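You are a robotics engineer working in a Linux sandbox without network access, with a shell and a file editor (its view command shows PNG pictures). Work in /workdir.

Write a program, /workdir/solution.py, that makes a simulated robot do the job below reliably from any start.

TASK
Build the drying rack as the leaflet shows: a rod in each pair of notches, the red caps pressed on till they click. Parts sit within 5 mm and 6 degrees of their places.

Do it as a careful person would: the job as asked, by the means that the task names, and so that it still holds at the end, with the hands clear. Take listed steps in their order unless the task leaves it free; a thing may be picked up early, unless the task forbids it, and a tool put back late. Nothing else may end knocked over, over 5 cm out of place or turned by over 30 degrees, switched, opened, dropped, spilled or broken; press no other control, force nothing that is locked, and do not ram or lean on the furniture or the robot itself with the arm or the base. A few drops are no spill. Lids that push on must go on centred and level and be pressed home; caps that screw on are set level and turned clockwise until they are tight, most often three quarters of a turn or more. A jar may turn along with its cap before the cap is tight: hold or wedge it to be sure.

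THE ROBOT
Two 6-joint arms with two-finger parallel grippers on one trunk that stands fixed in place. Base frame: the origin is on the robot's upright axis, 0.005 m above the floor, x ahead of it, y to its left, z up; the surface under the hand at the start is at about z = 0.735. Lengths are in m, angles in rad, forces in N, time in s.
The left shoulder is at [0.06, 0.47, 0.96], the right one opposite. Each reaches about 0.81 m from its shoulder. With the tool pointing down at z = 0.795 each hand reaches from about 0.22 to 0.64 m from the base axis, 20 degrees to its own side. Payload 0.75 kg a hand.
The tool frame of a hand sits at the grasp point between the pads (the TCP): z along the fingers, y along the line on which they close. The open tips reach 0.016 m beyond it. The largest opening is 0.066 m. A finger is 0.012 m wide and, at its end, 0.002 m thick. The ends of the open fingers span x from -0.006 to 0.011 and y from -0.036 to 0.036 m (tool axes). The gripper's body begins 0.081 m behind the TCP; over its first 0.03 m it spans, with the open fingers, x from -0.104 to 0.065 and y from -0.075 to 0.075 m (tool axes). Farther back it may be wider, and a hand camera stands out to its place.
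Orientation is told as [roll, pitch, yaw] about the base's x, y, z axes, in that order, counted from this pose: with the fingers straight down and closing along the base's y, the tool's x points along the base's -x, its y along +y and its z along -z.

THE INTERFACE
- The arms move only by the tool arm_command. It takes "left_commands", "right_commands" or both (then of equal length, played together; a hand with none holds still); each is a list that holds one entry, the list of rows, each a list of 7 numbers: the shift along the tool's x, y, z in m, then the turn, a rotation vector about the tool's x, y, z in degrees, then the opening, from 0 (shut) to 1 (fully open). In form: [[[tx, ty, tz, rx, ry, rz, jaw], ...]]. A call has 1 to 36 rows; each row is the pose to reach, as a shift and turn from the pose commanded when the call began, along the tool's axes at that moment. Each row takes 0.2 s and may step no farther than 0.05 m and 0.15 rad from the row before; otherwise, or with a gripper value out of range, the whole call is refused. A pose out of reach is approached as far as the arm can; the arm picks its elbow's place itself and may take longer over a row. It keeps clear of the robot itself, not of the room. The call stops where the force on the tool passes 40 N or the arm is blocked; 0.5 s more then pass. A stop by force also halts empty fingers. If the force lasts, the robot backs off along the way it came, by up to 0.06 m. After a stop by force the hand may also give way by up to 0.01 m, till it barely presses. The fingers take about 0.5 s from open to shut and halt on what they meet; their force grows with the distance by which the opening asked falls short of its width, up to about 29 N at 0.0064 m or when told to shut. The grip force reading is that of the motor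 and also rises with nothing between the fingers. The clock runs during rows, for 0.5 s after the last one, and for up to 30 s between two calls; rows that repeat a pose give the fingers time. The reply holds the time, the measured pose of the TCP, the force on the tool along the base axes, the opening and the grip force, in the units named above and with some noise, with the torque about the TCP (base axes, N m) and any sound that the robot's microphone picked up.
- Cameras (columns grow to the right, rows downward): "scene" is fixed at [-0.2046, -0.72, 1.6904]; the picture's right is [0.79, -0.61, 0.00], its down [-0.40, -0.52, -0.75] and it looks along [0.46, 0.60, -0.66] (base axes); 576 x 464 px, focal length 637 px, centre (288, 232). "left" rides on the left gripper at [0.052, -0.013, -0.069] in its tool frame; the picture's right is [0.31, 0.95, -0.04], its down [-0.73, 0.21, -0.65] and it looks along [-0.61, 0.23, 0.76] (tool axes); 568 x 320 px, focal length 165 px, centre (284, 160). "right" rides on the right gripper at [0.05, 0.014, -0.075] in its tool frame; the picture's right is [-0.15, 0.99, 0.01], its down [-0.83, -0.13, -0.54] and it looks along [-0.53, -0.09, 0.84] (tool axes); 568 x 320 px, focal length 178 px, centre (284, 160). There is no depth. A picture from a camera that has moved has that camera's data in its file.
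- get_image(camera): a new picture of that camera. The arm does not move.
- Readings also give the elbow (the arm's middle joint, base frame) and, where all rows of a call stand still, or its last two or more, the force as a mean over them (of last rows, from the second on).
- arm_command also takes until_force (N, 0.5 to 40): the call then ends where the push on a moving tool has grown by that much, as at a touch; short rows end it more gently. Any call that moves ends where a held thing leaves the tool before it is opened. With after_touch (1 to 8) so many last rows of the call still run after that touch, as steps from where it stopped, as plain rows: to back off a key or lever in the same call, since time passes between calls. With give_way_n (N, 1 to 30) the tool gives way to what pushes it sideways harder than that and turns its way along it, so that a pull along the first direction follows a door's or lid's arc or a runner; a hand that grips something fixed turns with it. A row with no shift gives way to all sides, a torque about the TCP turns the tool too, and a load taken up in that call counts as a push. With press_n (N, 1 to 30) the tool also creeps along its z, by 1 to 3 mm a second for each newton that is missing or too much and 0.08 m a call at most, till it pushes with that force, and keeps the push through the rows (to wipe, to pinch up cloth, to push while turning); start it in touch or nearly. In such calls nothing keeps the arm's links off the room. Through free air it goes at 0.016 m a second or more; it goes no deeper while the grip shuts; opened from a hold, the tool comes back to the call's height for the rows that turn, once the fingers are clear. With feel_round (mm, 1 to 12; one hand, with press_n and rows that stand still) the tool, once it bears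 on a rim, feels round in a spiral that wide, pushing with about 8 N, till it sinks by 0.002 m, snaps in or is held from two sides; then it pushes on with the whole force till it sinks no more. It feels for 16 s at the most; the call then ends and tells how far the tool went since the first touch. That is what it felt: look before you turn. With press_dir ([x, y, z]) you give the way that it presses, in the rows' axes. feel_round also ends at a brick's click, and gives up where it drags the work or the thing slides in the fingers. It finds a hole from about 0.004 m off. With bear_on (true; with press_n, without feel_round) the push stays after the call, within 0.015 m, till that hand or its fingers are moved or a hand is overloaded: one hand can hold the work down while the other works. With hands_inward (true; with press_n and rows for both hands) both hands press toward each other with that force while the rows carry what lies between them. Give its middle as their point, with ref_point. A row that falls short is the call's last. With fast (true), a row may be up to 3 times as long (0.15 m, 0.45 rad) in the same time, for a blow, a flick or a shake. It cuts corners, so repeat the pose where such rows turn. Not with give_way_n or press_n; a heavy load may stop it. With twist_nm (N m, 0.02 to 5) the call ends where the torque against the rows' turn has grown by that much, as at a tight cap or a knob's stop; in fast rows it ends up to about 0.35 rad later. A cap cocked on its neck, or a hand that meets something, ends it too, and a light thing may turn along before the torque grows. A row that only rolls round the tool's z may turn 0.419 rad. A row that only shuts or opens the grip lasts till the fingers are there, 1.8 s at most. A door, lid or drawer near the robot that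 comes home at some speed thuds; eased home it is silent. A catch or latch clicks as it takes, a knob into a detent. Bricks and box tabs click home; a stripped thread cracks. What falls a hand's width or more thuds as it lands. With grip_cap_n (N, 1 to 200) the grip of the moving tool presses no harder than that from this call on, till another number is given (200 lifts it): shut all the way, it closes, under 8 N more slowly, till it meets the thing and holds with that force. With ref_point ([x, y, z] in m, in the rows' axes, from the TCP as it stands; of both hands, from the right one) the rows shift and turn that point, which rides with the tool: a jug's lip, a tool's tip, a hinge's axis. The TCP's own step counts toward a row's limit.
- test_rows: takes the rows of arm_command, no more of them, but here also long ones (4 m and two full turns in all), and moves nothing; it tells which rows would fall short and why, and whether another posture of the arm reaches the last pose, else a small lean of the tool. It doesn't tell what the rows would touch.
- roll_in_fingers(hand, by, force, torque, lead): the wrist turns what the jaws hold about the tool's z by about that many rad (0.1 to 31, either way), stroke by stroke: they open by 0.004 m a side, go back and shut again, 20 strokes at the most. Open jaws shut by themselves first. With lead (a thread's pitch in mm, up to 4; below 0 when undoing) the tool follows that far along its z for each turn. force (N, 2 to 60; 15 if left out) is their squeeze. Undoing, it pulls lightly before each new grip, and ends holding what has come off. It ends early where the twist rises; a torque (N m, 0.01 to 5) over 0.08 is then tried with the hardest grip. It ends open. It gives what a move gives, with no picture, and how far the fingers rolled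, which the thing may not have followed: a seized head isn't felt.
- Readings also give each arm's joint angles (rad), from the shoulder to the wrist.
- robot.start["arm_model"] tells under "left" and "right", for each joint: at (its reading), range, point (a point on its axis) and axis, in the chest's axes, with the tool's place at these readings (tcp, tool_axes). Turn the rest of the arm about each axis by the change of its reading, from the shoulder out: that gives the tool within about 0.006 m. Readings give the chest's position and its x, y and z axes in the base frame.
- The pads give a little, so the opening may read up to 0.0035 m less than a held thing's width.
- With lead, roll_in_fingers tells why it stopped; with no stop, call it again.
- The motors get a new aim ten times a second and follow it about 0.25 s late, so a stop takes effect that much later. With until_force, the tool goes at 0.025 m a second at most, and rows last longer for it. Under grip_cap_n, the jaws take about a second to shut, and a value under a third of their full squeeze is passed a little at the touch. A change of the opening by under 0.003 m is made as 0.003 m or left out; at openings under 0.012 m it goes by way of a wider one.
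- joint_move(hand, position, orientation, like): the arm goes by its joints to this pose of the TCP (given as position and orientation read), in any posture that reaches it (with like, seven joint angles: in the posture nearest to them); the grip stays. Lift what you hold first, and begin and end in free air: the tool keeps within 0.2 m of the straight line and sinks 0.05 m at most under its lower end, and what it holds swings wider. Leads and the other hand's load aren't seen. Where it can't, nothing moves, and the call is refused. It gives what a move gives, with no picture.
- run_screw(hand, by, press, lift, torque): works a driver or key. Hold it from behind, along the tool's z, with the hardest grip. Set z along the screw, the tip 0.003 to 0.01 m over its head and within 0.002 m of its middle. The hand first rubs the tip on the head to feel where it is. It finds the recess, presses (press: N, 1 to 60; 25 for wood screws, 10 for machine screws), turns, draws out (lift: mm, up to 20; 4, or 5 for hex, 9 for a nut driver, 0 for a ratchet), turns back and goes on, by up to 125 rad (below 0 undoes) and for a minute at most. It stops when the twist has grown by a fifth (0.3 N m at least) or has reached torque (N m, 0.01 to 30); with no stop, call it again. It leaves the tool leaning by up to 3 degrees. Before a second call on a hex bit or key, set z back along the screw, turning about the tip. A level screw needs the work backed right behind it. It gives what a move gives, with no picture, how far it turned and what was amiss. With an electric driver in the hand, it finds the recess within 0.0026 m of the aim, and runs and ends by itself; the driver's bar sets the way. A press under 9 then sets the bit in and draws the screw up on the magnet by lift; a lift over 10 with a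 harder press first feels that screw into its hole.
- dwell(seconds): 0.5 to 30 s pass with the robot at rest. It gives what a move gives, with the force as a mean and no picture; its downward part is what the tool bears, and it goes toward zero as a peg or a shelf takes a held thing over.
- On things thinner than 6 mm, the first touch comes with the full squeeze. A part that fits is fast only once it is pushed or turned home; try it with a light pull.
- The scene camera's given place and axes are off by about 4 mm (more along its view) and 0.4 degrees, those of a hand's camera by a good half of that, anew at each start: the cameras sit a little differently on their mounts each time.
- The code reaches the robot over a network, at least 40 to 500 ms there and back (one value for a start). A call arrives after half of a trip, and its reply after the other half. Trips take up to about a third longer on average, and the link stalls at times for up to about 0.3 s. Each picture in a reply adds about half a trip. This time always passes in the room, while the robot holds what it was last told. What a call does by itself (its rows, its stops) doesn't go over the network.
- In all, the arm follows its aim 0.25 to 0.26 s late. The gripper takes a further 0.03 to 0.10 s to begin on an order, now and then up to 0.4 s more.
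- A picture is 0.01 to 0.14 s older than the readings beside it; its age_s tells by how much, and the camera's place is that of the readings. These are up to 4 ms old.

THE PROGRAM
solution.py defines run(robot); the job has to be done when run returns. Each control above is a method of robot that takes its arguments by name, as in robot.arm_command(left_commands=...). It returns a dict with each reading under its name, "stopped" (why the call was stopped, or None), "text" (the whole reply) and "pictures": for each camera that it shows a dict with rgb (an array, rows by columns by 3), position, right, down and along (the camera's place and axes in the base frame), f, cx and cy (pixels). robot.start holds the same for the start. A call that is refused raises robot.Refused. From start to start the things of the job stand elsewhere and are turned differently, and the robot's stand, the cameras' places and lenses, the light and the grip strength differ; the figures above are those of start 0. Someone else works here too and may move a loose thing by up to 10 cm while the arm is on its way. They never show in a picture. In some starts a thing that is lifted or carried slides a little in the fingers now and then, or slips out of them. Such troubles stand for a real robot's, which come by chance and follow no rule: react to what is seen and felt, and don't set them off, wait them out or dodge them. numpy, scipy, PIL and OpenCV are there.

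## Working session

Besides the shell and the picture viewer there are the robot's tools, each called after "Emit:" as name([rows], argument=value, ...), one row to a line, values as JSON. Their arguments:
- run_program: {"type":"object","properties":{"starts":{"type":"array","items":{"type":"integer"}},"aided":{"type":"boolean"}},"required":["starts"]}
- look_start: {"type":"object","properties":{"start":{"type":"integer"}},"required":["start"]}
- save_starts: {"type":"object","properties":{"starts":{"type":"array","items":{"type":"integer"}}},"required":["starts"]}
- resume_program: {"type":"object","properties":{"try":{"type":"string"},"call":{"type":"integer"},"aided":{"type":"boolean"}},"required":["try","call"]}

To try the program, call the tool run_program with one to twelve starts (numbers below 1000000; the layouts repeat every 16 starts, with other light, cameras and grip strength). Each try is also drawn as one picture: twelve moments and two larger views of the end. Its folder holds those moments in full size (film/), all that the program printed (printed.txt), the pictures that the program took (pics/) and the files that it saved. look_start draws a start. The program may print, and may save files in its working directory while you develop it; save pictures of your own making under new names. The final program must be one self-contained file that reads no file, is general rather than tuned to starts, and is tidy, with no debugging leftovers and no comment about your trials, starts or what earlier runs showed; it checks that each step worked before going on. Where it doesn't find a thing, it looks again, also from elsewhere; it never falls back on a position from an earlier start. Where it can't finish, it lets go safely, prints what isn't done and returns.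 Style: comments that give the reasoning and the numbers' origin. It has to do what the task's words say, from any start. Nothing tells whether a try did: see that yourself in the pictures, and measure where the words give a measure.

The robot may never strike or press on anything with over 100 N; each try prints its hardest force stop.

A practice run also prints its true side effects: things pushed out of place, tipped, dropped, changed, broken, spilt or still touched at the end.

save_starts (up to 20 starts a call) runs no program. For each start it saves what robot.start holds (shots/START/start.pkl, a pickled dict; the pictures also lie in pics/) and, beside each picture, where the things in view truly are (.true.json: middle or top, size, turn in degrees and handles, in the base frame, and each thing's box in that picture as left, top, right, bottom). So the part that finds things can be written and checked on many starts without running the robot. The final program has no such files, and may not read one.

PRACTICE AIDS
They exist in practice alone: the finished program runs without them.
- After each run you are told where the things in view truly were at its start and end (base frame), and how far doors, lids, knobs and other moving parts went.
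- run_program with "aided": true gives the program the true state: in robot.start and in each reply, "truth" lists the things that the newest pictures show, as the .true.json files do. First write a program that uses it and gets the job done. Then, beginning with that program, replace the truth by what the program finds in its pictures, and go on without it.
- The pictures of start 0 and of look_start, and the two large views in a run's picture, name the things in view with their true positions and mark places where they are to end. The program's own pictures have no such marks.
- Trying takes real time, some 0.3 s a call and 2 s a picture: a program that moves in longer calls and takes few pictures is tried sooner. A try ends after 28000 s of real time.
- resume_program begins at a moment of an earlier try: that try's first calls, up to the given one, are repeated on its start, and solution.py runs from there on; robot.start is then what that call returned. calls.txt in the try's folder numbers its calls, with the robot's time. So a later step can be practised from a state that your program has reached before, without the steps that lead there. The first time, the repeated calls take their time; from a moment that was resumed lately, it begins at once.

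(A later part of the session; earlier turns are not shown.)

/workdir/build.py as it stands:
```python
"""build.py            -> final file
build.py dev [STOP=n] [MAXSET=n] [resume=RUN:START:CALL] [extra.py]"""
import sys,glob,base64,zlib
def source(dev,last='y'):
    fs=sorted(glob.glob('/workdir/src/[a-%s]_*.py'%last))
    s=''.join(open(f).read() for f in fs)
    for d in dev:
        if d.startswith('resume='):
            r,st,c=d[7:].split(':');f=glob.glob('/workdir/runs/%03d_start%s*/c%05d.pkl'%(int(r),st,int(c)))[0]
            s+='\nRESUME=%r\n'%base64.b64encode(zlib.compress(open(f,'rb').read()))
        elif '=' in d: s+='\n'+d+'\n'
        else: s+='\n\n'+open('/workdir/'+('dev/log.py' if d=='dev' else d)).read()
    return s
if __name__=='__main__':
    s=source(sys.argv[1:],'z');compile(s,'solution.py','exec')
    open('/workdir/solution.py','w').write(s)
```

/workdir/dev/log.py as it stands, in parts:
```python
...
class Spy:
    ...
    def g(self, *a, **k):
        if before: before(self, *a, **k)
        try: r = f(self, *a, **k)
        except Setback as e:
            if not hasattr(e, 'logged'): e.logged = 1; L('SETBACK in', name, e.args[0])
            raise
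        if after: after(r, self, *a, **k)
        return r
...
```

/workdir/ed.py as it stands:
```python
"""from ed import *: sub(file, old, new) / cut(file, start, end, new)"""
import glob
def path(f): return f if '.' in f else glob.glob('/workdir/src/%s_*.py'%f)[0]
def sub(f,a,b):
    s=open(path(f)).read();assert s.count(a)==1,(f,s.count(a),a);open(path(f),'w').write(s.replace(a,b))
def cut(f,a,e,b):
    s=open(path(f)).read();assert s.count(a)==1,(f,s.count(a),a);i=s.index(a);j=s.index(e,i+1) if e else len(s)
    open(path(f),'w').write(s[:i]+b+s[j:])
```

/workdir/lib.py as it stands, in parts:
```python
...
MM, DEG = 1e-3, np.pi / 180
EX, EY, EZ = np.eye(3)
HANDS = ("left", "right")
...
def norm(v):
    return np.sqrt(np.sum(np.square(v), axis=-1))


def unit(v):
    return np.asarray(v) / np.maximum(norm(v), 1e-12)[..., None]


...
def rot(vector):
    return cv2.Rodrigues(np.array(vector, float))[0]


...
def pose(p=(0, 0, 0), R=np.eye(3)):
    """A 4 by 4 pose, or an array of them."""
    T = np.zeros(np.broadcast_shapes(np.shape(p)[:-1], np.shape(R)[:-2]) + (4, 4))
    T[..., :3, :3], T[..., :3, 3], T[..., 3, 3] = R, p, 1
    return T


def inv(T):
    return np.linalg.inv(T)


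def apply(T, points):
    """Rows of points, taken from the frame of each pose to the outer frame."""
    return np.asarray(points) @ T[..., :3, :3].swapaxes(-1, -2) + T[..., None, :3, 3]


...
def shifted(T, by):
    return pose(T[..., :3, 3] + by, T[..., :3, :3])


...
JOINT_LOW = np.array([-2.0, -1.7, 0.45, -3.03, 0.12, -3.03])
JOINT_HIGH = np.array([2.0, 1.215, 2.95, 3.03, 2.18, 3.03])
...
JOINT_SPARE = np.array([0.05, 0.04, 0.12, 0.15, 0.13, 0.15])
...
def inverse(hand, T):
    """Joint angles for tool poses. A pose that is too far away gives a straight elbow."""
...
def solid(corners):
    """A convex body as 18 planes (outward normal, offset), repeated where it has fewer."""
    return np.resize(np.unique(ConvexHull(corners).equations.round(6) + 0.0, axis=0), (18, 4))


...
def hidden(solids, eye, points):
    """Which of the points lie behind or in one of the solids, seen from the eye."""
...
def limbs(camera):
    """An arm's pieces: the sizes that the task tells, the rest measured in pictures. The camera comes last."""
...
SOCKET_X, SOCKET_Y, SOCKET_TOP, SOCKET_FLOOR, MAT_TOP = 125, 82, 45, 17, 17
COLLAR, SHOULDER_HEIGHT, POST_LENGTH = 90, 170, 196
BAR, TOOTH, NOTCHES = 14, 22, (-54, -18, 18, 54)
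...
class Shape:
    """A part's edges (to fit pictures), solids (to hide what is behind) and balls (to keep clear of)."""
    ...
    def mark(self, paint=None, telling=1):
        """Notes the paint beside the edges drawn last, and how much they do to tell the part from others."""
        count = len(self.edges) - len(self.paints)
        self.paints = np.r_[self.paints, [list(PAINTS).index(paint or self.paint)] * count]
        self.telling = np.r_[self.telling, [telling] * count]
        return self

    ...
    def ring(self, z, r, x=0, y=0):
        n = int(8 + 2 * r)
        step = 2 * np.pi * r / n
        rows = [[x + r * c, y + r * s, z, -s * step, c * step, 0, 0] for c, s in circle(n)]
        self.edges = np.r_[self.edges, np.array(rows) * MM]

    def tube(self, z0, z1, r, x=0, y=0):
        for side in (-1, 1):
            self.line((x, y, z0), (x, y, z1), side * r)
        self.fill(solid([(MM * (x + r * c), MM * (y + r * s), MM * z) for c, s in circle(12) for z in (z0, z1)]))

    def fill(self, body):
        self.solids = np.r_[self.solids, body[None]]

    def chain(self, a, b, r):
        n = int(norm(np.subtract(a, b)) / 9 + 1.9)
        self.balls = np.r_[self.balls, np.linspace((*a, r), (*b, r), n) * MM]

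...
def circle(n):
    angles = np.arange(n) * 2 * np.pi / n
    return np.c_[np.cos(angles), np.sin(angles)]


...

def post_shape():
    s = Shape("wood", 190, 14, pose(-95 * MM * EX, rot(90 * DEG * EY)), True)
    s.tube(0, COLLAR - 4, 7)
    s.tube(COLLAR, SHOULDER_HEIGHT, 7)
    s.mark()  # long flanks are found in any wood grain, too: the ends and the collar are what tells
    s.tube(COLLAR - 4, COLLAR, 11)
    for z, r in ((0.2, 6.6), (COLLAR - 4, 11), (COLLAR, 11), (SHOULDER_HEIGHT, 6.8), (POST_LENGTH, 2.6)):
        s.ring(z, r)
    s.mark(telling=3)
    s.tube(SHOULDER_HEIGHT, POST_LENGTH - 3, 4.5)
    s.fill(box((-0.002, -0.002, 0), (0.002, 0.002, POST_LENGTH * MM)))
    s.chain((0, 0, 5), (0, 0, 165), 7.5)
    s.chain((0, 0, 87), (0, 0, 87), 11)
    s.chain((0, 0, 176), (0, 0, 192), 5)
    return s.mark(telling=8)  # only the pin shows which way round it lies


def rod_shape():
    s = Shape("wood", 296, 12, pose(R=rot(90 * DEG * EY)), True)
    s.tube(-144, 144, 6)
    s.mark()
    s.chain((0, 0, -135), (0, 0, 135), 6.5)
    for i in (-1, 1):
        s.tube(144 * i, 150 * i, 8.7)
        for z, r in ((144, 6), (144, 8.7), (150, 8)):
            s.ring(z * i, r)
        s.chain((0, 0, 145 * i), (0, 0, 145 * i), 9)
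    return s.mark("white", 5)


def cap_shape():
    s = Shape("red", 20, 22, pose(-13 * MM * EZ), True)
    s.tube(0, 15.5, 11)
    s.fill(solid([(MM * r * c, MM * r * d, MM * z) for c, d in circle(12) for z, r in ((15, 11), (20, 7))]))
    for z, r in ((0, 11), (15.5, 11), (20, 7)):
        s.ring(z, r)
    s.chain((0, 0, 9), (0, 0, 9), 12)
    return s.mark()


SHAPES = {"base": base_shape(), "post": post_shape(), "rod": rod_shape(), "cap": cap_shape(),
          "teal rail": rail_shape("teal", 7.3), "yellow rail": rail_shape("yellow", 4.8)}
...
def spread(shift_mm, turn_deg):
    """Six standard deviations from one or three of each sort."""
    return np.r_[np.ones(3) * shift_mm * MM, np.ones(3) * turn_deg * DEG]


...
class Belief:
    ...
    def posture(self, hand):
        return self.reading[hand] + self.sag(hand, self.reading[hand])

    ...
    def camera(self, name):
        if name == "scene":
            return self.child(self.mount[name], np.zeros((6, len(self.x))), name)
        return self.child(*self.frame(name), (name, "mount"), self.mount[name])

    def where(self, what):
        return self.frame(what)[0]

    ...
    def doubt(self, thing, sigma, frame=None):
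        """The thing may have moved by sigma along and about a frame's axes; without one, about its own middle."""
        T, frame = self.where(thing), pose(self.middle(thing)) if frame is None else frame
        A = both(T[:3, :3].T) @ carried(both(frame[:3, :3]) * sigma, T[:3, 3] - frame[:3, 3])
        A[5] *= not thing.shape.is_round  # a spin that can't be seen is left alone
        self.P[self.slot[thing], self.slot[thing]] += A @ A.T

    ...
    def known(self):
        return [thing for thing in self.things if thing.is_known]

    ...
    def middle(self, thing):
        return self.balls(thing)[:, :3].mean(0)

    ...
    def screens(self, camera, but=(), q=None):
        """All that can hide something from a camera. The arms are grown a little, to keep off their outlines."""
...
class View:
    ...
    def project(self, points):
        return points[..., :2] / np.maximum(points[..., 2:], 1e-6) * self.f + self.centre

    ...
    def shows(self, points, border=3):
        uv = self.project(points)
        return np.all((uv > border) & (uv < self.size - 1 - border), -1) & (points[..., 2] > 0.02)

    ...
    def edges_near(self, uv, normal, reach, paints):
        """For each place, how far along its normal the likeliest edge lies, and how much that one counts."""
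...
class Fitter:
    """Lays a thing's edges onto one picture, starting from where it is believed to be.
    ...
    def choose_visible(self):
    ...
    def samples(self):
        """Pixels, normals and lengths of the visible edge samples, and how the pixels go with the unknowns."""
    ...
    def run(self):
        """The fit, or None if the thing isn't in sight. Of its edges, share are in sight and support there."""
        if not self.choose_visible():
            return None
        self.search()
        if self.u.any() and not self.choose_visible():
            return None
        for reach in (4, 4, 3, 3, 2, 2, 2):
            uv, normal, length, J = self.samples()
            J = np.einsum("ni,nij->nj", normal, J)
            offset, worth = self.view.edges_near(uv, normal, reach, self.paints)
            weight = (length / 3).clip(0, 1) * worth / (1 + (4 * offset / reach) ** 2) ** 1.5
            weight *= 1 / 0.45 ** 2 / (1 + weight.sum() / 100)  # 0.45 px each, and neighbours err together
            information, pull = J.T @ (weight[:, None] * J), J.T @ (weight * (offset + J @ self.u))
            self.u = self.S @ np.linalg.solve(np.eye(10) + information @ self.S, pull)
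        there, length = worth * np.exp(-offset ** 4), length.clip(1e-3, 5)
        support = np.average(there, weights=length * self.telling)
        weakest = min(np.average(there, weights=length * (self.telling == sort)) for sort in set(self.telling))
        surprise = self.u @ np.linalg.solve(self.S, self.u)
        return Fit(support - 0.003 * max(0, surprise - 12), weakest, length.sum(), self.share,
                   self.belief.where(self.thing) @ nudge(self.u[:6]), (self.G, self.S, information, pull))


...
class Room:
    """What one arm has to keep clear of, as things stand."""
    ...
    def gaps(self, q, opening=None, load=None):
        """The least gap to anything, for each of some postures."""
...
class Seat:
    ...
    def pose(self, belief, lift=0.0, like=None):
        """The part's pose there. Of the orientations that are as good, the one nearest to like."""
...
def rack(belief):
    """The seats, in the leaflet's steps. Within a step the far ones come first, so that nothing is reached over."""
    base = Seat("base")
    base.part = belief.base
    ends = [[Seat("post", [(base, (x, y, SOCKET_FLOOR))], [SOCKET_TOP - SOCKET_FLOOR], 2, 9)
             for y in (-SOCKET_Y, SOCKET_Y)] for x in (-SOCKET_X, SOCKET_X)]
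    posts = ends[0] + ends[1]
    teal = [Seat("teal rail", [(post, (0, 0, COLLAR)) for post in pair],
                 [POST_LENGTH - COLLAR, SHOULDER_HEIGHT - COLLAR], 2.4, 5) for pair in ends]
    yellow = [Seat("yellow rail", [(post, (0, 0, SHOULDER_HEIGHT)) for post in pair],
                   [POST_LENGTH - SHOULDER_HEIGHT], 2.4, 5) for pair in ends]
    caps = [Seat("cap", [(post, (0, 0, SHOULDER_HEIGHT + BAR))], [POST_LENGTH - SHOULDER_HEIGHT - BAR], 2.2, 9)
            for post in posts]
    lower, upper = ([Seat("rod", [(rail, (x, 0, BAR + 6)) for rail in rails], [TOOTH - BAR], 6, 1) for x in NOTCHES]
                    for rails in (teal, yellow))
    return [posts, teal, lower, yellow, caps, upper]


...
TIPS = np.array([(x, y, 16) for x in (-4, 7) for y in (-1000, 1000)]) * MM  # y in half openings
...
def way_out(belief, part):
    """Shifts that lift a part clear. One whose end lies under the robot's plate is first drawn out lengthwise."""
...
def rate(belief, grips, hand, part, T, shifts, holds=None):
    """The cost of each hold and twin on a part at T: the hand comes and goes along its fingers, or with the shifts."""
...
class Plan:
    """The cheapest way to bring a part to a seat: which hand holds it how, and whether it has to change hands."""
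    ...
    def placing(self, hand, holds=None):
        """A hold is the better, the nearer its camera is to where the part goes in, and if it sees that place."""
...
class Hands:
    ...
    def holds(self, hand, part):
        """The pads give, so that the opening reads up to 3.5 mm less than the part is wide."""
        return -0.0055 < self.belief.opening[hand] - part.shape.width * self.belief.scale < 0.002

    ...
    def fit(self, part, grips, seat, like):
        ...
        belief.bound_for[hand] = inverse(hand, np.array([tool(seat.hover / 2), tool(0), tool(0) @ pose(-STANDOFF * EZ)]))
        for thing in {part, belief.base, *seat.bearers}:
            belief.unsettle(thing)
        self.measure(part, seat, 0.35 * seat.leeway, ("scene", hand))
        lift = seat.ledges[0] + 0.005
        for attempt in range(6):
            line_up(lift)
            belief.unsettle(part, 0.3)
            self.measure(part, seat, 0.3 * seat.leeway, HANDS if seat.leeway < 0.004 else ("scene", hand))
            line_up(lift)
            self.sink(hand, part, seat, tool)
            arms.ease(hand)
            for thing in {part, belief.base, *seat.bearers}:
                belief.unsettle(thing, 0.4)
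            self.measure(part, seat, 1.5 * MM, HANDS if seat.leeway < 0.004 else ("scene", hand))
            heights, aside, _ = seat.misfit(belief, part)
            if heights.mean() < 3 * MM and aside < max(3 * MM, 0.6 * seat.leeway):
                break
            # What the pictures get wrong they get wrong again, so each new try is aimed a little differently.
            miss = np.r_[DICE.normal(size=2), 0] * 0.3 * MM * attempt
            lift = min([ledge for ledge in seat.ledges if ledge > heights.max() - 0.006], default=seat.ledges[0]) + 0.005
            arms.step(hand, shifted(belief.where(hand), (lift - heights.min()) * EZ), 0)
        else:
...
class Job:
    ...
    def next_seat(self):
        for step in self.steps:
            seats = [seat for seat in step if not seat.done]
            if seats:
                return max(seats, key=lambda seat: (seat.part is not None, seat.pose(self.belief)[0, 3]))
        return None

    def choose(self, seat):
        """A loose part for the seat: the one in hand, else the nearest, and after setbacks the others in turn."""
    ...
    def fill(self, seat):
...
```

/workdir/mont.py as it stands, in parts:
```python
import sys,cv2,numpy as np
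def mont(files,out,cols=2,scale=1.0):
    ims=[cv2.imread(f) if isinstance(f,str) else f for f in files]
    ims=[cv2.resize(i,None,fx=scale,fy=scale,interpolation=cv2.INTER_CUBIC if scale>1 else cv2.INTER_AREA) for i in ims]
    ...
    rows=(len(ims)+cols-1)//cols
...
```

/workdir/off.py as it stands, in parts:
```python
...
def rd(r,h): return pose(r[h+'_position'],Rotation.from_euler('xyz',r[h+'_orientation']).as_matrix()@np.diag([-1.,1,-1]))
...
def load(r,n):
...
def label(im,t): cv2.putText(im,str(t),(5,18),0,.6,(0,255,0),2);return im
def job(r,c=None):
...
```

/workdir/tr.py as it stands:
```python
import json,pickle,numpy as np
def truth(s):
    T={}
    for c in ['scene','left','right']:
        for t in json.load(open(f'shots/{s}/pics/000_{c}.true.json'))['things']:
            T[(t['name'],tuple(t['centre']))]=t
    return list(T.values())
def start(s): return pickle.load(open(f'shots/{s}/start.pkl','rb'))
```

View /workdir/tmp/a.png

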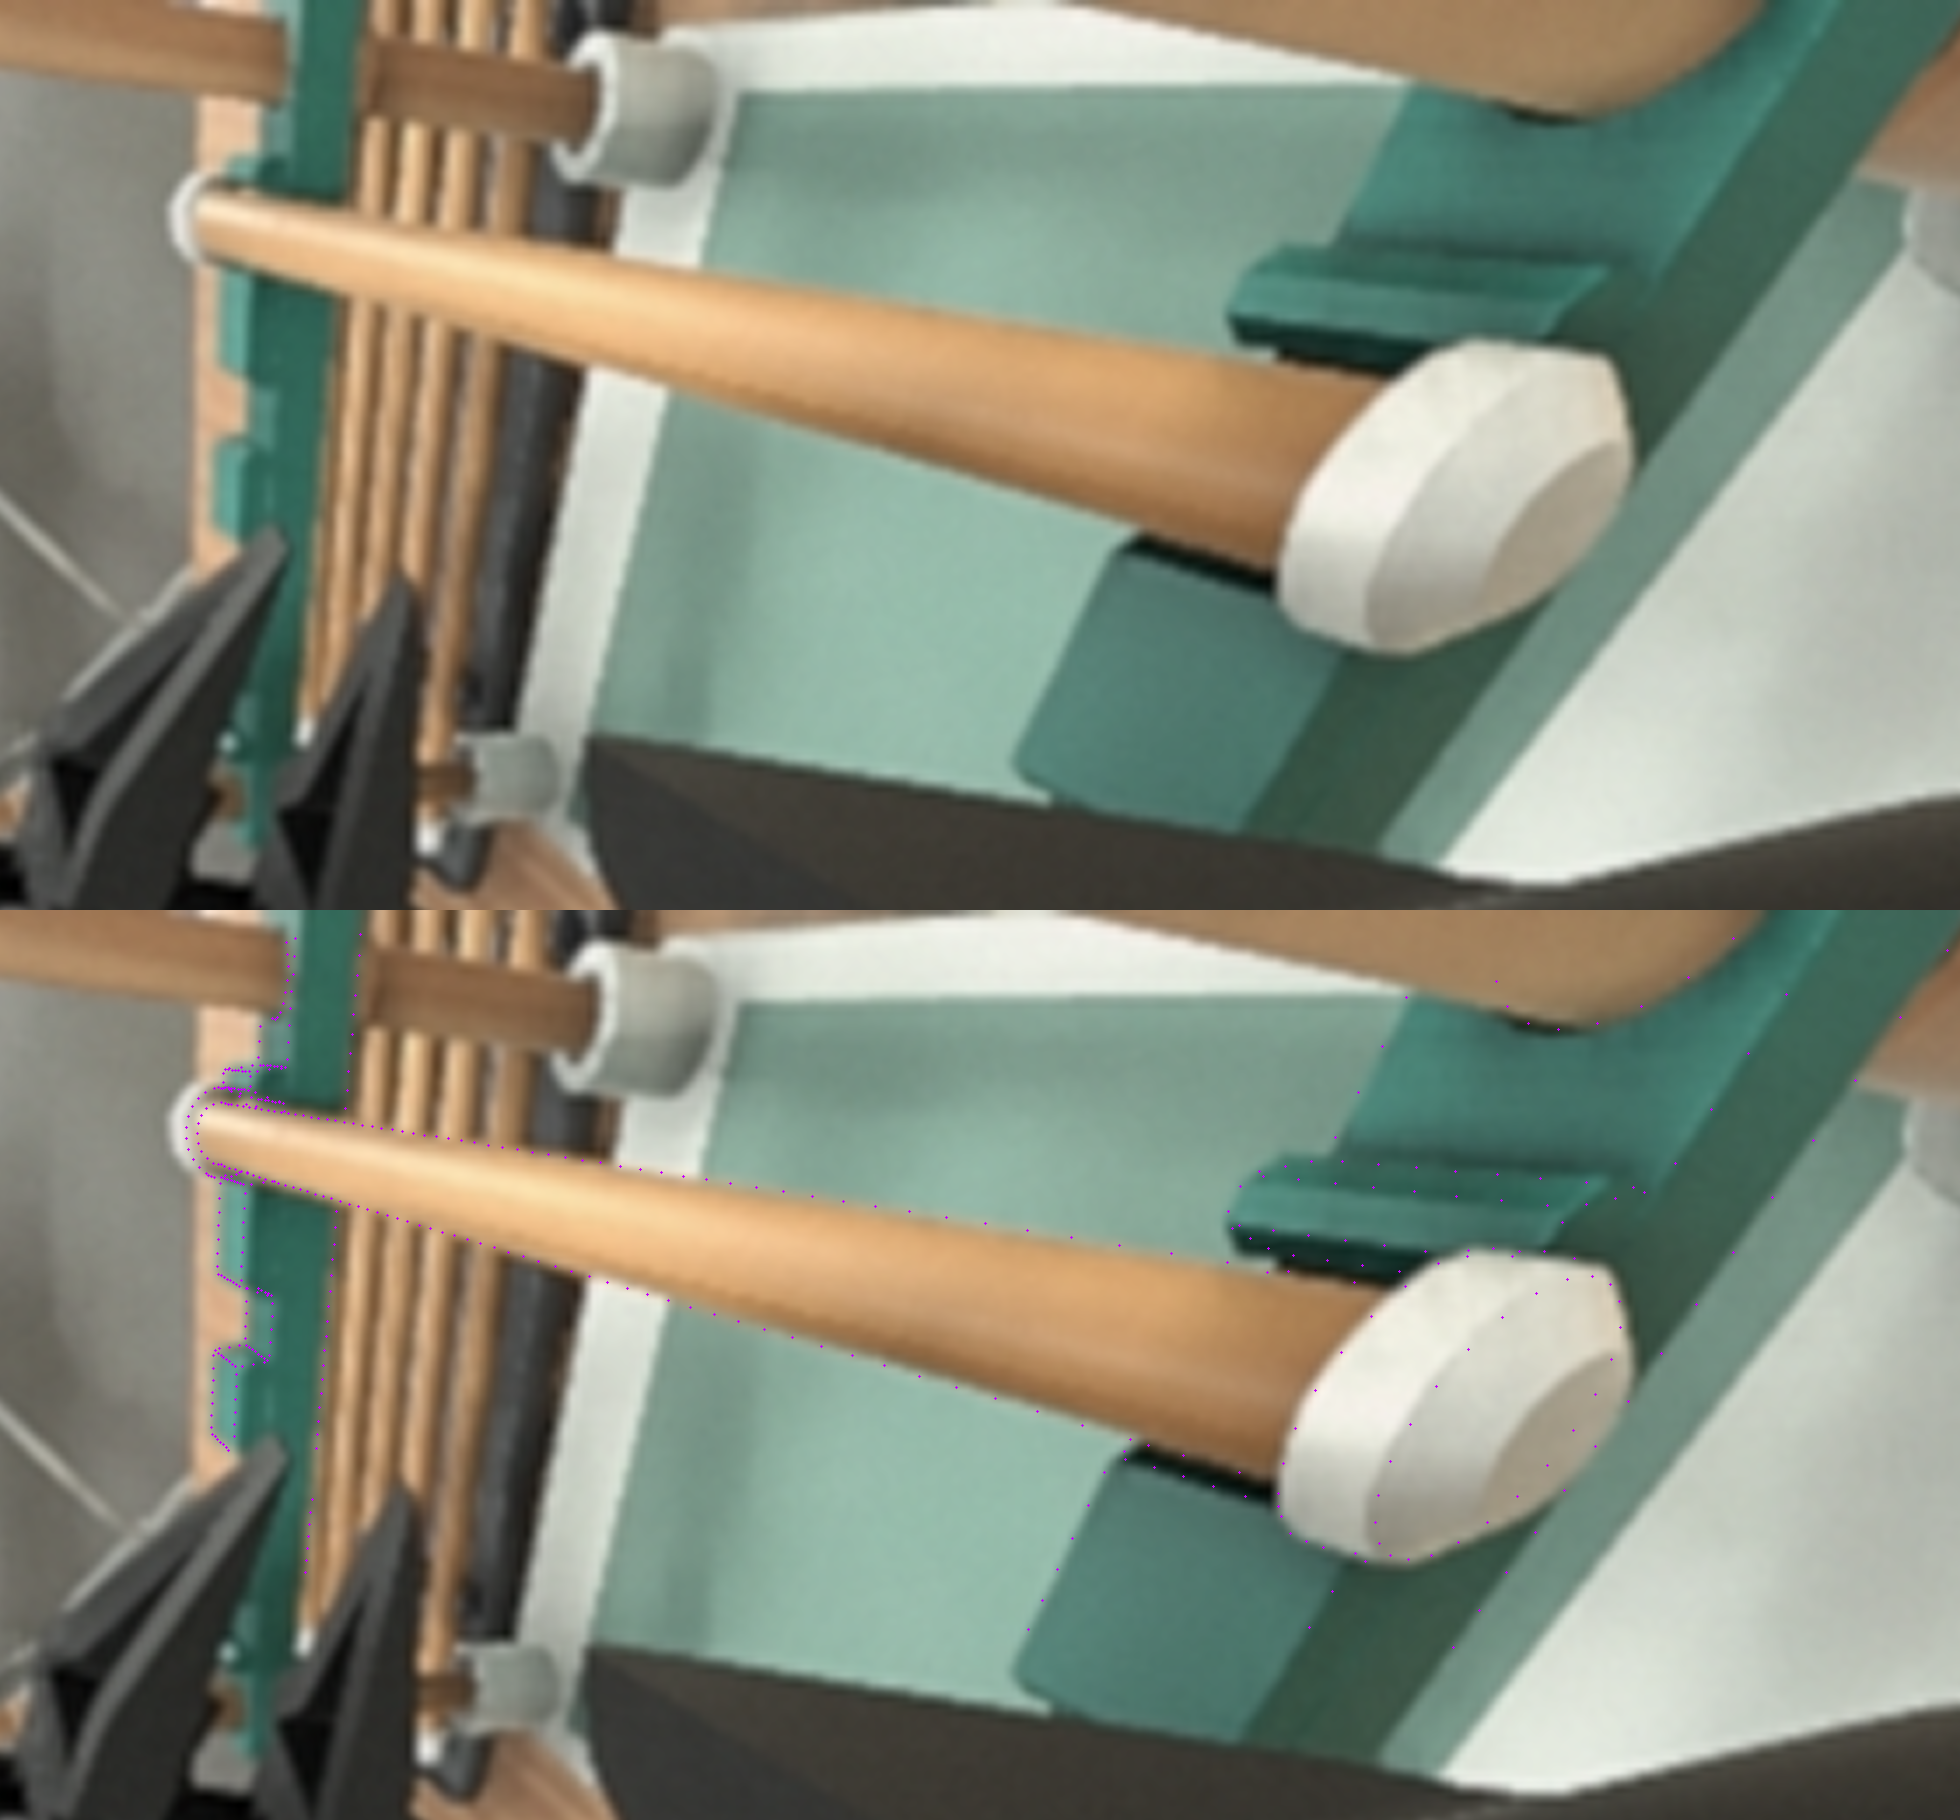

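```bash
cd /workdir && cat > t_close.py <<'EOF'
"""closest side views of a point of a kind: t_close.py kind z(mm) [runs glob]"""
from off import *
kind=sys.argv[1];zs=[float(a) for a in sys.argv[2].split(',')];out=[]
for f in sorted(glob.glob('runs/%s/v*.pkl'%sys.argv[3])):
    try: b,v=load(f[:-10],int(f[-8:-4]))
    except Exception: continue
    if v.camera=='scene': continue
    C=b.camera(v.camera)[0]
    for t in b.known():
        if t.kind!=kind: continue
        for z in zs:
            p=apply(b.where(t),[[0,0,z*MM*b.scale]]);q=apply(inv(C),p)
            if v.shows(q,25)[0] and not hidden(b.screens(v.camera,[t]),C[:3,3],p)[0]:
                c=abs(unit(p[0]-C[:3,3])@b.where(t)[:3,2]);out.append((norm(q[0])*(1+2*c*c)/unit(q[0])[2],f,v.project(q)[0],norm(q[0]),c,v.rgb,v.f))
ims=[];last=[]
for _,f,u,d,c,rgb,ff in sorted(out,key=lambda o:o[0]):
    if any(g[:-10]==f[:-10] and norm(u-w)<15 for g,w in last): continue
    last.append((f,u));r=int(.022*ff/d);im=cv2.getRectSubPix(rgb[:,:,::-1].copy(),(2*r,2*r),tuple(map(float,u)))
    ims.append(label(cv2.resize(im,(400,400),interpolation=cv2.INTER_CUBIC),'%s %d'%(f[5:-4],d*1000)))
    if len(ims)==8: break
mont(ims,sys.argv[4] if len(sys.argv)>4 else 'tmp/a.png',4)
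EOF
export OMP_NUM_THREADS=1; python t_close.py rod 143,-143 '01[12]*' tmp/a1.png & python t_close.py post 183 '012*' tmp/a2.png; wait; python -c "
import cv2,numpy as np
cv2.imwrite('tmp/a.png',np.vstack([cv2.imread('tmp/a1.png'),cv2.imread('tmp/a2.png')]))"
```

```text
(no output)
```

View /workdir/tmp/a.png

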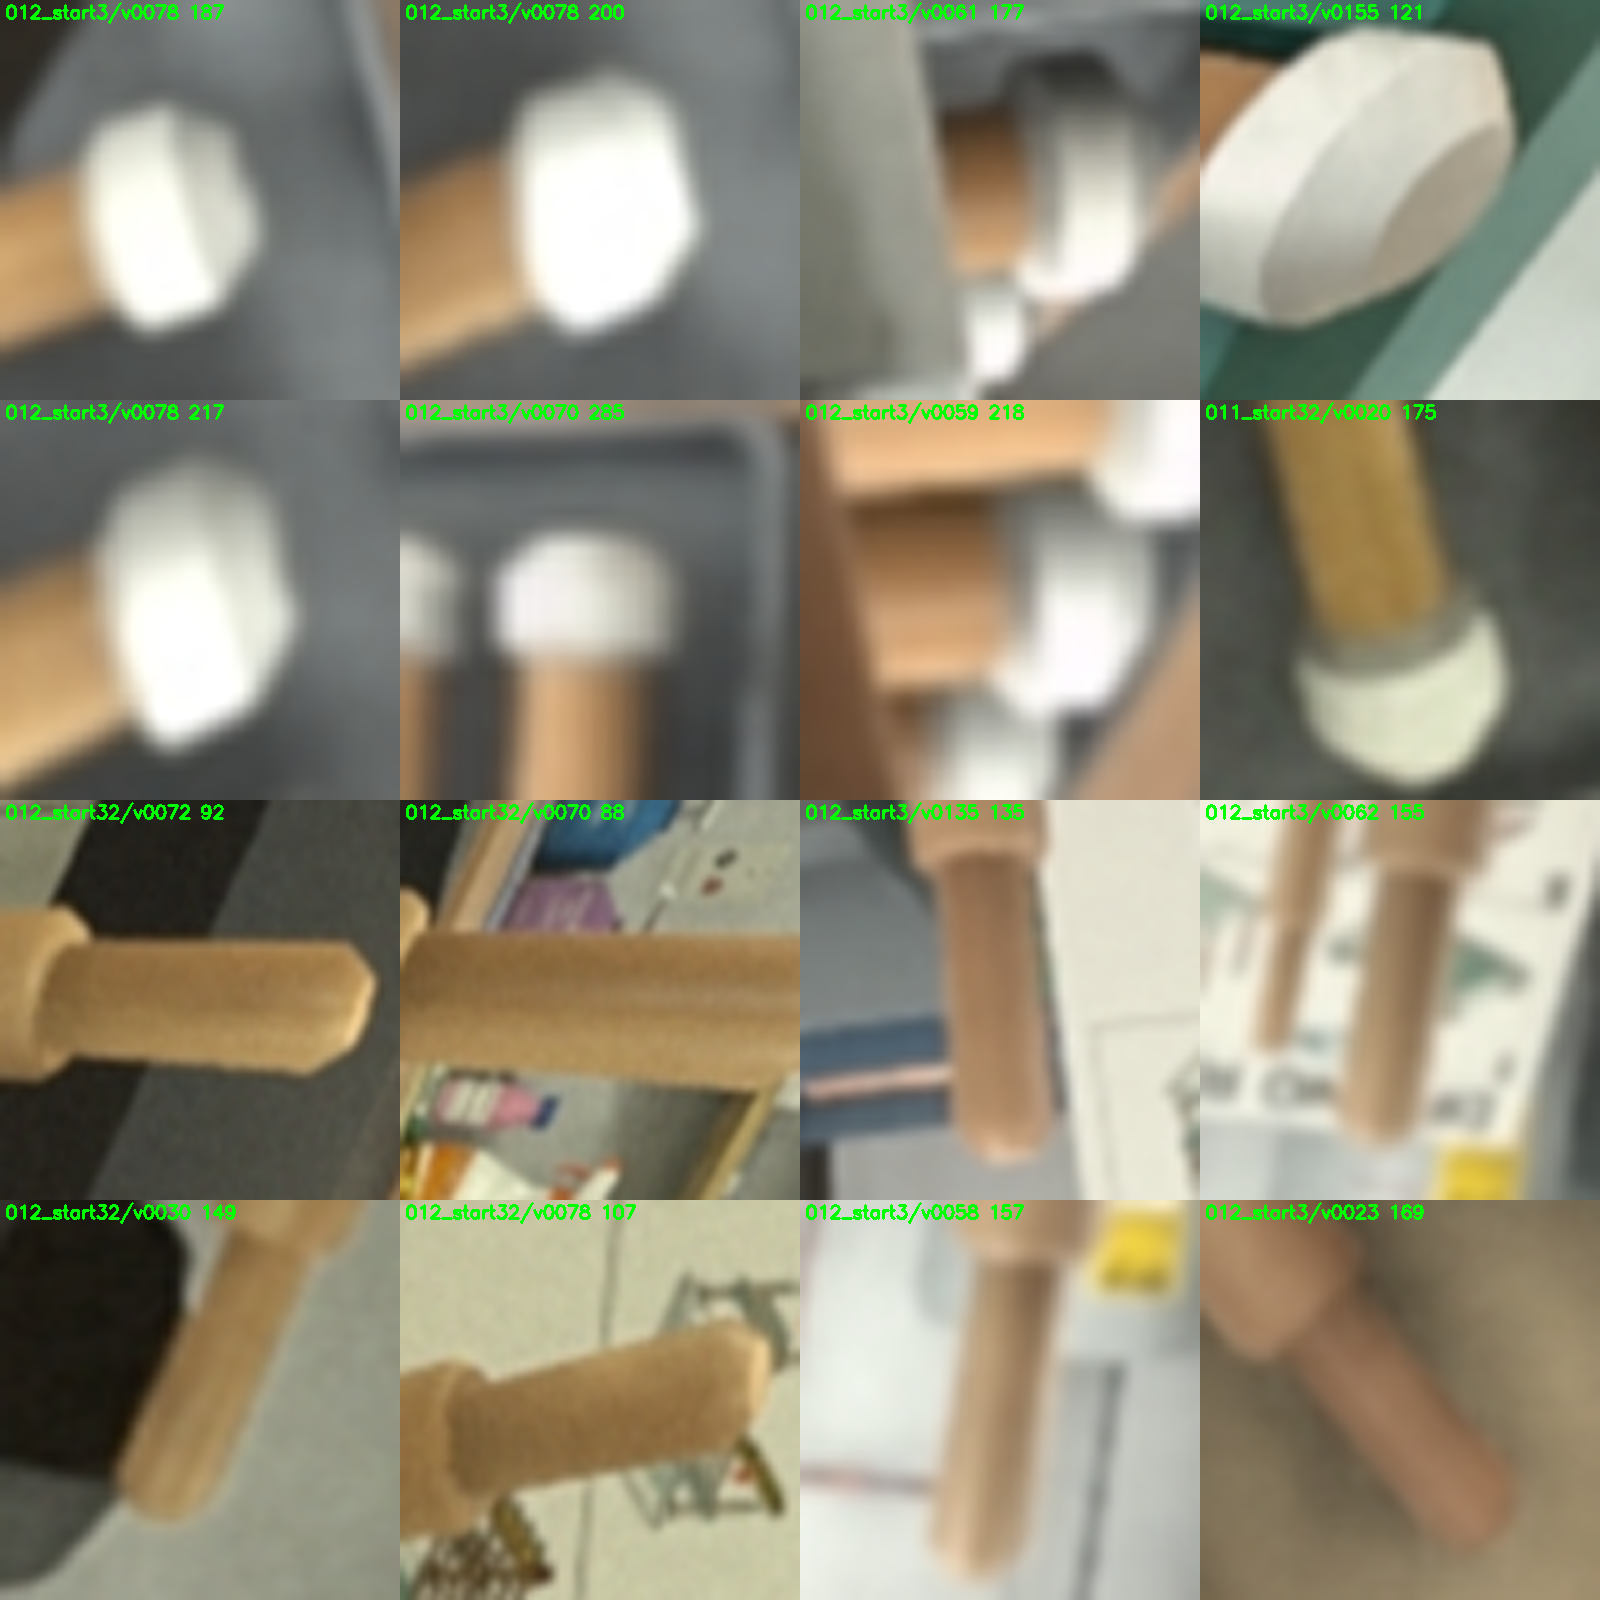

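```bash
cd /workdir && cat > t_shape.py <<'EOF'
"""joint fit of shape parameters: t_shape.py kind runsglob"""
from off import *
def rod(r,z0,z1,R,re,L):
    s = Shape("wood", 296, 12, pose(R=rot(90 * DEG * EY)), True)
    s.tube(-z0, z0, r);s.mark();s.chain((0, 0, -135), (0, 0, 135), 6.5)
    for i in (-1, 1):
        s.tube(z0 * i, z1 * i, R)
        s.fill(solid([(MM * a * c, MM * a * d, MM * z*i) for c, d in circle(12) for z, a in ((z1, R), (L, re))]))
        for z, a in ((z0, r), (z0, R), (z1,R),(L, re)): s.ring(z * i, a)
    return s.mark("white", 5)
def post(r,c0,c1,rc,s0,s1,rs,rp,p0,L,rt,f0,rf):
    s = Shape("wood", 190, 14, pose(-95 * MM * EX, rot(90 * DEG * EY)), True)
    s.tube(f0, c0, r);s.tube(c1, s0, r);s.mark();s.tube(c0, c1, rc)
    for z, a in ((0,rf),(f0, r), (c0, rc), (c1, rc), (s0, r),(s1,rs),(p0,rp), (L, rt)): s.ring(z, a)
    s.mark(telling=3);s.tube(s1, p0, rp)
    for A in (((0,rf),(f0,r)),((s0,r),(s1,rs)),((p0,rp),(L,rt))): s.fill(solid([(MM * a * c, MM * a * d, MM * z) for c, d in circle(12) for z, a in A]))
    s.chain((0, 0, 5), (0, 0, 165), 7.5)
    return s.mark(telling=8)
def cap(r,z1,L,rt):
    s = Shape("red", 20, 22, pose(-13 * MM * EZ), True)
    s.tube(0, z1, r);s.fill(solid([(MM * a * c, MM * a * d, MM * z) for c, d in circle(12) for z, a in ((z1, r), (L, rt))]))
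    for z, a in ((0, r), (z1, r), (L, rt)): s.ring(z, a)
    s.chain((0, 0, 9), (0, 0, 9), 12)
    return s.mark()
P0=dict(rod=[6.1,138.1,145.6,9.1,5.1,150],post=[7.1,86,90.1,11.1,168.4,170,5.6,4.6,193.4,196,2.6,2.1,5.6],cap=[11.1,15.6,20,7.1])
kind=sys.argv[1];F=globals()[kind];p=np.array(P0[kind],float);data=[]
for f in sorted(glob.glob('runs/%s/v*.pkl'%sys.argv[2])):
    b,v=load(f[:-10],int(f[-8:-4]))
    if v.camera=='scene': continue
    C=b.camera(v.camera)[0]
    for t in b.known():
        if t.kind==kind and norm(b.middle(t)-C[:3,3])<.26:
            ft=Fitter(b,v,t)
            if ft.choose_visible() and ft.share>.6: data.append((b,v,t))
data=data[::len(data)//110+1];print(len(data))
for b,v,t in data: b.doubt(t,spread(1.5,.5))
for it in range(4):
    S=[F(*(p+d)) for d in np.r_[[0*p],.01*np.eye(len(p))]];A=np.eye(len(p))/4;g=(np.array(P0[kind])-p)/4;sup=[]
    for b,v,t in data:
        SHAPES[kind]=S[0];ft=Fitter(b,v,t);r=ft.run()
        if not r or r.support<.55: continue
        sup.append(r.support);uv,n,l,J=ft.samples();J=np.einsum('ni,nij->nj',n,J);o,w=v.edges_near(uv,n,2,ft.paints);w=(l/3).clip(0,1)*w/(1+(2*o)**2)**1.5/.2;K=[]
        for s in S[1:]: SHAPES[kind]=s;K.append(((ft.samples()[0]-uv)*n).sum(1)/.01)
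        K=np.array(K).T;H=inv(J.T@(w[:,None]*J)+inv(ft.S));B=K.T@(w[:,None]*J);o=o+J@ft.u
        A+=K.T@(w[:,None]*K)-B@H@B.T;g+=K.T@(w*o)-B@H@J.T@(w*o)
    p=p+np.linalg.solve(A,g);print(len(sup),'%.3f'%np.mean(sup),p,flush=True)
print(np.sqrt(np.diag(inv(A))))
EOF
export OMP_NUM_THREADS=1; python t_shape.py rod '01[12]*' > tmp/r.txt 2>&1 & python t_shape.py post '012*' 2>&1 | tail; wait; tail tmp/r.txt
```

```text
57
57 0.728 [  7.01  85.96  90.04  11.02 168.88 170.41   5.64   4.5  193.87 196.35   2.55   1.93   5.51]
57 0.733 [  6.96  85.9   89.97  10.97 169.08 170.56   5.66   4.45 194.04 196.39   2.54   1.8    5.45]
56 0.738 [  6.95  85.92  90.    10.96 169.14 170.54   5.71   4.43 194.06 196.33   2.53   1.67   5.42]
56 0.739 [  6.94  85.89  89.97  10.96 169.09 170.41   5.75   4.43 193.98 196.2    2.53   1.58   5.38]
[0.02 0.16 0.17 0.03 0.24 0.24 0.05 0.02 0.26 0.26 0.05 0.12 0.14]
  File "/workdir/t_shape.py", line 43, in <module>
    for s in S[1:]: SHAPES[kind]=s;K.append(((ft.samples()[0]-uv)*n).sum(1)/.01)
                                              ~~~~~~~~~~^^
  File "/workdir/lib.py", line 709, in samples
    points, outward = (a[self.seen] for a in self.thing.shape.outline(eye))
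    ^^^^^^^^^^^^^^^
  File "/workdir/lib.py", line 709, in <genexpr>
    points, outward = (a[self.seen] for a in self.thing.shape.outline(eye))
                       ~^^^^^^^^^^^
IndexError: index 308 is out of bounds for axis 0 with size 308
```

```bash
cd /workdir && export OMP_NUM_THREADS=1; sed -i 's/rod=\[6.1,138.1,145.6/rod=[6.1,138.1,145.9/' t_shape.py; python t_shape.py rod '01[12]*' > tmp/r.txt 2>&1 & python t_shape.py cap '01[12]*' 2>&1 | tail; wait; tail tmp/r.txt
```

```text
67
67 0.871 [10.89 15.26 19.62  7.02]
67 0.873 [10.86 15.22 19.58  7.02]
67 0.873 [10.85 15.21 19.58  7.02]
67 0.872 [10.85 15.21 19.59  7.02]
[0.02 0.05 0.06 0.02]
10
10 0.704 [  5.9  137.22 145.02   8.88   5.   149.02]
10 0.722 [  5.85 137.13 145.     8.83   4.98 148.98]
10 0.712 [  5.83 137.32 145.22   8.81   4.97 149.19]
10 0.717 [  5.83 137.06 145.03   8.79   4.96 149.01]
[0.05 0.44 0.46 0.05 0.08 0.47]
```

```bash
cd /workdir && cat > e1.py <<'EOF'
from ed import *
sub('c','''        self.fill(solid([(MM * (x + r * c), MM * (y + r * s), MM * z) for c, s in circle(12) for z in (z0, z1)]))
''','''        self.fill(solid([(MM * (x + r * c), MM * (y + r * s), MM * z) for c, s in circle(12) for z in (z0, z1)]))

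    def cone(self, *rims):
        """Between two rims, each given by height and radius."""
        for z, r in rims:
            self.ring(z, r)
        self.fill(solid([(MM * r * c, MM * r * s, MM * z) for c, s in circle(12) for z, r in rims]))
''')
cut('c','''def post_shape''','''SHAPES = ''','''def post_shape():
    s = Shape("wood", 190, 14, pose(-95 * MM * EX, rot(90 * DEG * EY)), True)
    s.tube(1.6, COLLAR - 4, 7)
    s.tube(COLLAR, SHOULDER_HEIGHT - 1.3, 7)
    s.mark()  # long flanks are found in any wood grain, too: the ends and the collar are what tells
    s.cone((0, 5.4), (1.6, 7))
    s.tube(COLLAR - 4, COLLAR, 11)
    s.ring(COLLAR - 4, 11)
    s.ring(COLLAR, 11)
    s.cone((SHOULDER_HEIGHT - 1.3, 7), (SHOULDER_HEIGHT, 5.7))
    s.cone((POST_LENGTH - 2.2, 4.5), (POST_LENGTH, 2.5))
    s.mark(telling=2.5)
    s.tube(SHOULDER_HEIGHT, POST_LENGTH - 2.2, 4.5)
    s.chain((0, 0, 5), (0, 0, 165), 7.5)
    s.chain((0, 0, 87), (0, 0, 87), 11)
    s.chain((0, 0, 176), (0, 0, 192), 5)
    return s.mark(telling=8)  # only the pin shows which way round it lies


def rod_shape():
    s = Shape("wood", 284, 12, pose(R=rot(90 * DEG * EY)), True)
    s.tube(-138, 138, 6)
    s.mark()
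    s.chain((0, 0, -135), (0, 0, 135), 6.5)
    for i in (-1, 1):
        s.ring(138 * i, 6)
        s.ring(138 * i, 9)
        s.tube(138 * i, 146 * i, 9)
        s.cone((146 * i, 9), (150 * i, 5))
        s.chain((0, 0, 143 * i), (0, 0, 143 * i), 9)
    return s.mark("white", 4)


def cap_shape():
    s = Shape("red", 20, 22, pose(-13 * MM * EZ), True)
    s.ring(0.3, 11)
    s.tube(0, 15.5, 11)
    s.cone((15.5, 11), (CAP_HEIGHT, 7))
    s.chain((0, 0, 9), (0, 0, 9), 12)
    return s.mark()


''')
sub('c','''COLLAR, SHOULDER_HEIGHT, POST_LENGTH = 90, 170, 196''','''COLLAR, SHOULDER_HEIGHT, POST_LENGTH, CAP_HEIGHT = 90, 170, 196, 20''')
sub('h','''[TOOTH - BAR], 6, 1)''','''[TOOTH - BAR], 2.4, 3)''')
sub('j','''0.3 * seat.leeway, HANDS if seat.leeway < 0.004 else ("scene", hand))''','''0.3 * seat.leeway, HANDS)''')
sub('j','''1.5 * MM, HANDS if seat.leeway < 0.004 else ("scene", hand))''','''1.5 * MM, HANDS)''')
EOF
python e1.py; cat > t1.py <<'EOF'
from off import *
def why(b,h,q):
    R=Room(b,h);L=b.limbs[h];o=[]
    for l in L:
        b.limbs[h]=[l];o.append(R.gaps(q,None,[])[0]*1000)
    b.limbs[h]=L;return np.array(o)
for r,c in (('12:12',134),('12:3',198)):
    j,b=job(r,c)
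    for h in HANDS: print(h,b.posture(h),b.where(h)[:3,3],why(b,h,b.posture(h)),Room(b,h,other_arm=False).gaps(b.posture(h)))
j,b=job('12:32')
seat=j.next_seat();part=j.choose(seat);print(seat.pose(b)[:3,3],b.where(part)[:3,2:].T,b.table)
p=Plan(b,j.grips['post'],part,seat)
for h in HANDS: print(p.placing(h).min(1).reshape(-1,2).min(1)); print(rate(b,p.grips,h,part,b.where(part),way_out(b,part)).min(), p.to_go[h].min())
EOF
OMP_NUM_THREADS=1 python t1.py
```

```text
left [-0.9   0.94  1.29  1.49  1.02 -2.12] [0.56 0.11 0.83] [40.   40.   40.   40.   40.   40.   40.   40.   37.72] [0.04]
right [0.42 0.97 1.06 1.73 0.77 2.  ] [ 0.63 -0.06  0.9 ] [40. 40. 40. 40. 40. 40. 40. 40. 40.] [0.04]
left [-1.2   0.44  1.53  0.73  1.1  -1.48] [0.34 0.06 0.93] [40. 40. 40. 40. 40. 40. 40. 40. 40.] [0.04]
right [ 0.58  0.89  1.36  1.45  1.09 -2.15] [ 0.43 -0.01  0.84] [40.   40.   36.34 40.   40.   40.   16.62 40.   38.78] [0.02]
[0.31 0.23 0.75] [[ 0.21 -0.98 -0.  ]
 [ 0.61 -0.04  0.76]] 0.7341874027162215
[0.98 0.98 1.47  inf  inf  inf  inf  inf  inf  inf  inf  inf  inf 1.71 1.57 2.38  inf  inf  inf  inf  inf  inf  inf  inf 1.77 1.55 1.53 1.51 1.51 1.52 1.52 1.53 1.55 1.99  inf 1.84 1.61 1.58 1.56
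 1.55 1.55 1.55 1.56 1.57 1.6   inf  inf  inf  inf]
inf 1.2526454583554487
[ inf  inf  inf  inf  inf  inf  inf  inf  inf  inf  inf  inf  inf 2.29  inf  inf  inf  inf  inf  inf  inf  inf  inf  inf  inf 2.19 1.8  2.01 1.81 2.05 2.94  inf  inf  inf  inf  inf 2.29 1.83 1.87
 1.84 2.05 1.98  inf  inf  inf  inf  inf  inf  inf]
inf 1.9136953958831204
```

```bash
cd /workdir && cat > t1.py <<'EOF'
from off import *
j,b=job('12:32')
seat=j.next_seat();part=j.choose(seat);g=j.grips['post'];T=b.where(part)
print(T[:3,3]-b.table*EZ,b.scale)
for h in HANDS:
    tools=T@g.twins@g.holds[:,None];q=inverse(h,shifted(tools,-b[h,'stand']));rd=q-b[h,'zero'];print(b[h,'zero']/DEG,b[h,'sag']/DEG)
    room=(np.minimum(rd-JOINT_LOW,JOINT_HIGH-rd)/JOINT_SPARE).min(-1)
    tips = apply(tools, TIPS * (1, g.opening / 2 + 0.002, 1))[..., 2].min(-1)-b.table
    R=Room(b,h,[part],other_arm=False)
    ix=np.argwhere(room>0);G=R.gaps(q[room>0],g.opening) if len(ix) else []
    for (i,k),gp in sorted(zip(map(tuple,ix),G),key=lambda a:-min(a[1]*300,room[a[0]]))[:8]: print(h,i,k,tools[i,k,:3,2],rd[i,k],'room %.2f tips %.1f gap %.1f'%(room[i,k],tips[i,k]*1000,gp*1000))
    R.solids=R.solids[:-1];G=R.gaps(q[room>0],g.opening) if len(ix) else []
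    for (i,k),gp in sorted(zip(map(tuple,ix),G),key=lambda a:-min(a[1]*300,room[a[0]]))[:3]: print('noleaf',h,i,k,tools[i,k,:3,2],rd[i,k],'room %.2f tips %.1f gap %.1f'%(room[i,k],tips[i,k]*1000,gp*1000))
EOF
OMP_NUM_THREADS=1 python t1.py
```

```text
[ 0.61 -0.04  0.02] 0.9399830594607638
[ 0.61  0.16  0.13 -0.82  1.74 -0.48] [ 0.    0.03 -0.09 -0.12 -0.4   0.  ]
[ 0.16  0.05  0.02  0.96 -0.    0.43] [0.   0.21 0.1  0.5  0.25 0.  ]
right 10 15 [ 0.69  0.15 -0.71] [ 0.7   1.02  1.11 -0.92  0.44 -0.36] room 2.44 tips 6.3 gap 2.9
right 12 15 [ 0.69  0.15 -0.71] [ 0.69  1.02  1.12 -0.93  0.43  2.79] room 1.62 tips 6.3 gap 2.8
right 14 15 [ 0.71  0.03 -0.7 ] [ 0.74  1.08  1.01 -0.94  0.61 -0.33] room 3.47 tips 5.8 gap 2.7
right 15 15 [ 0.71  0.03 -0.7 ] [ 0.73  1.07  1.02 -0.95  0.61  2.81] room 1.45 tips 5.8 gap 2.5
right 16 15 [ 0.72 -0.09 -0.69] [ 0.77  1.15  0.86 -0.94  0.8  -0.35] room 1.54 tips 5.5 gap 2.5
right 17 15 [ 0.72 -0.09 -0.69] [ 0.77  1.14  0.88 -0.95  0.79  2.8 ] room 1.52 tips 5.5 gap 2.3
right 33 15 [ 0.69  0.15 -0.71] [ 0.69  1.01  1.14 -0.94  0.42 -0.35] room 2.31 tips 6.3 gap 2.1
right 11 15 [ 0.69  0.15 -0.71] [ 0.7   1.01  1.13 -0.93  0.44 -0.35] room 2.43 tips 8.5 gap 2.0
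noleaf right 36 14 [ 0.49  0.1  -0.87] [ 0.65  1.08  0.85 -0.34  0.75  2.19] room 3.30 tips 11.1 gap 10.9
noleaf right 62 14 [ 0.49  0.1  -0.87] [ 0.58  1.01  1.01 -0.32  0.65 -1.01] room 4.07 tips 11.1 gap 10.9
noleaf right 64 14 [ 0.49  0.1  -0.87] [ 0.57  1.    1.02 -0.32  0.64  2.12] room 4.03 tips 11.1 gap 10.9
```

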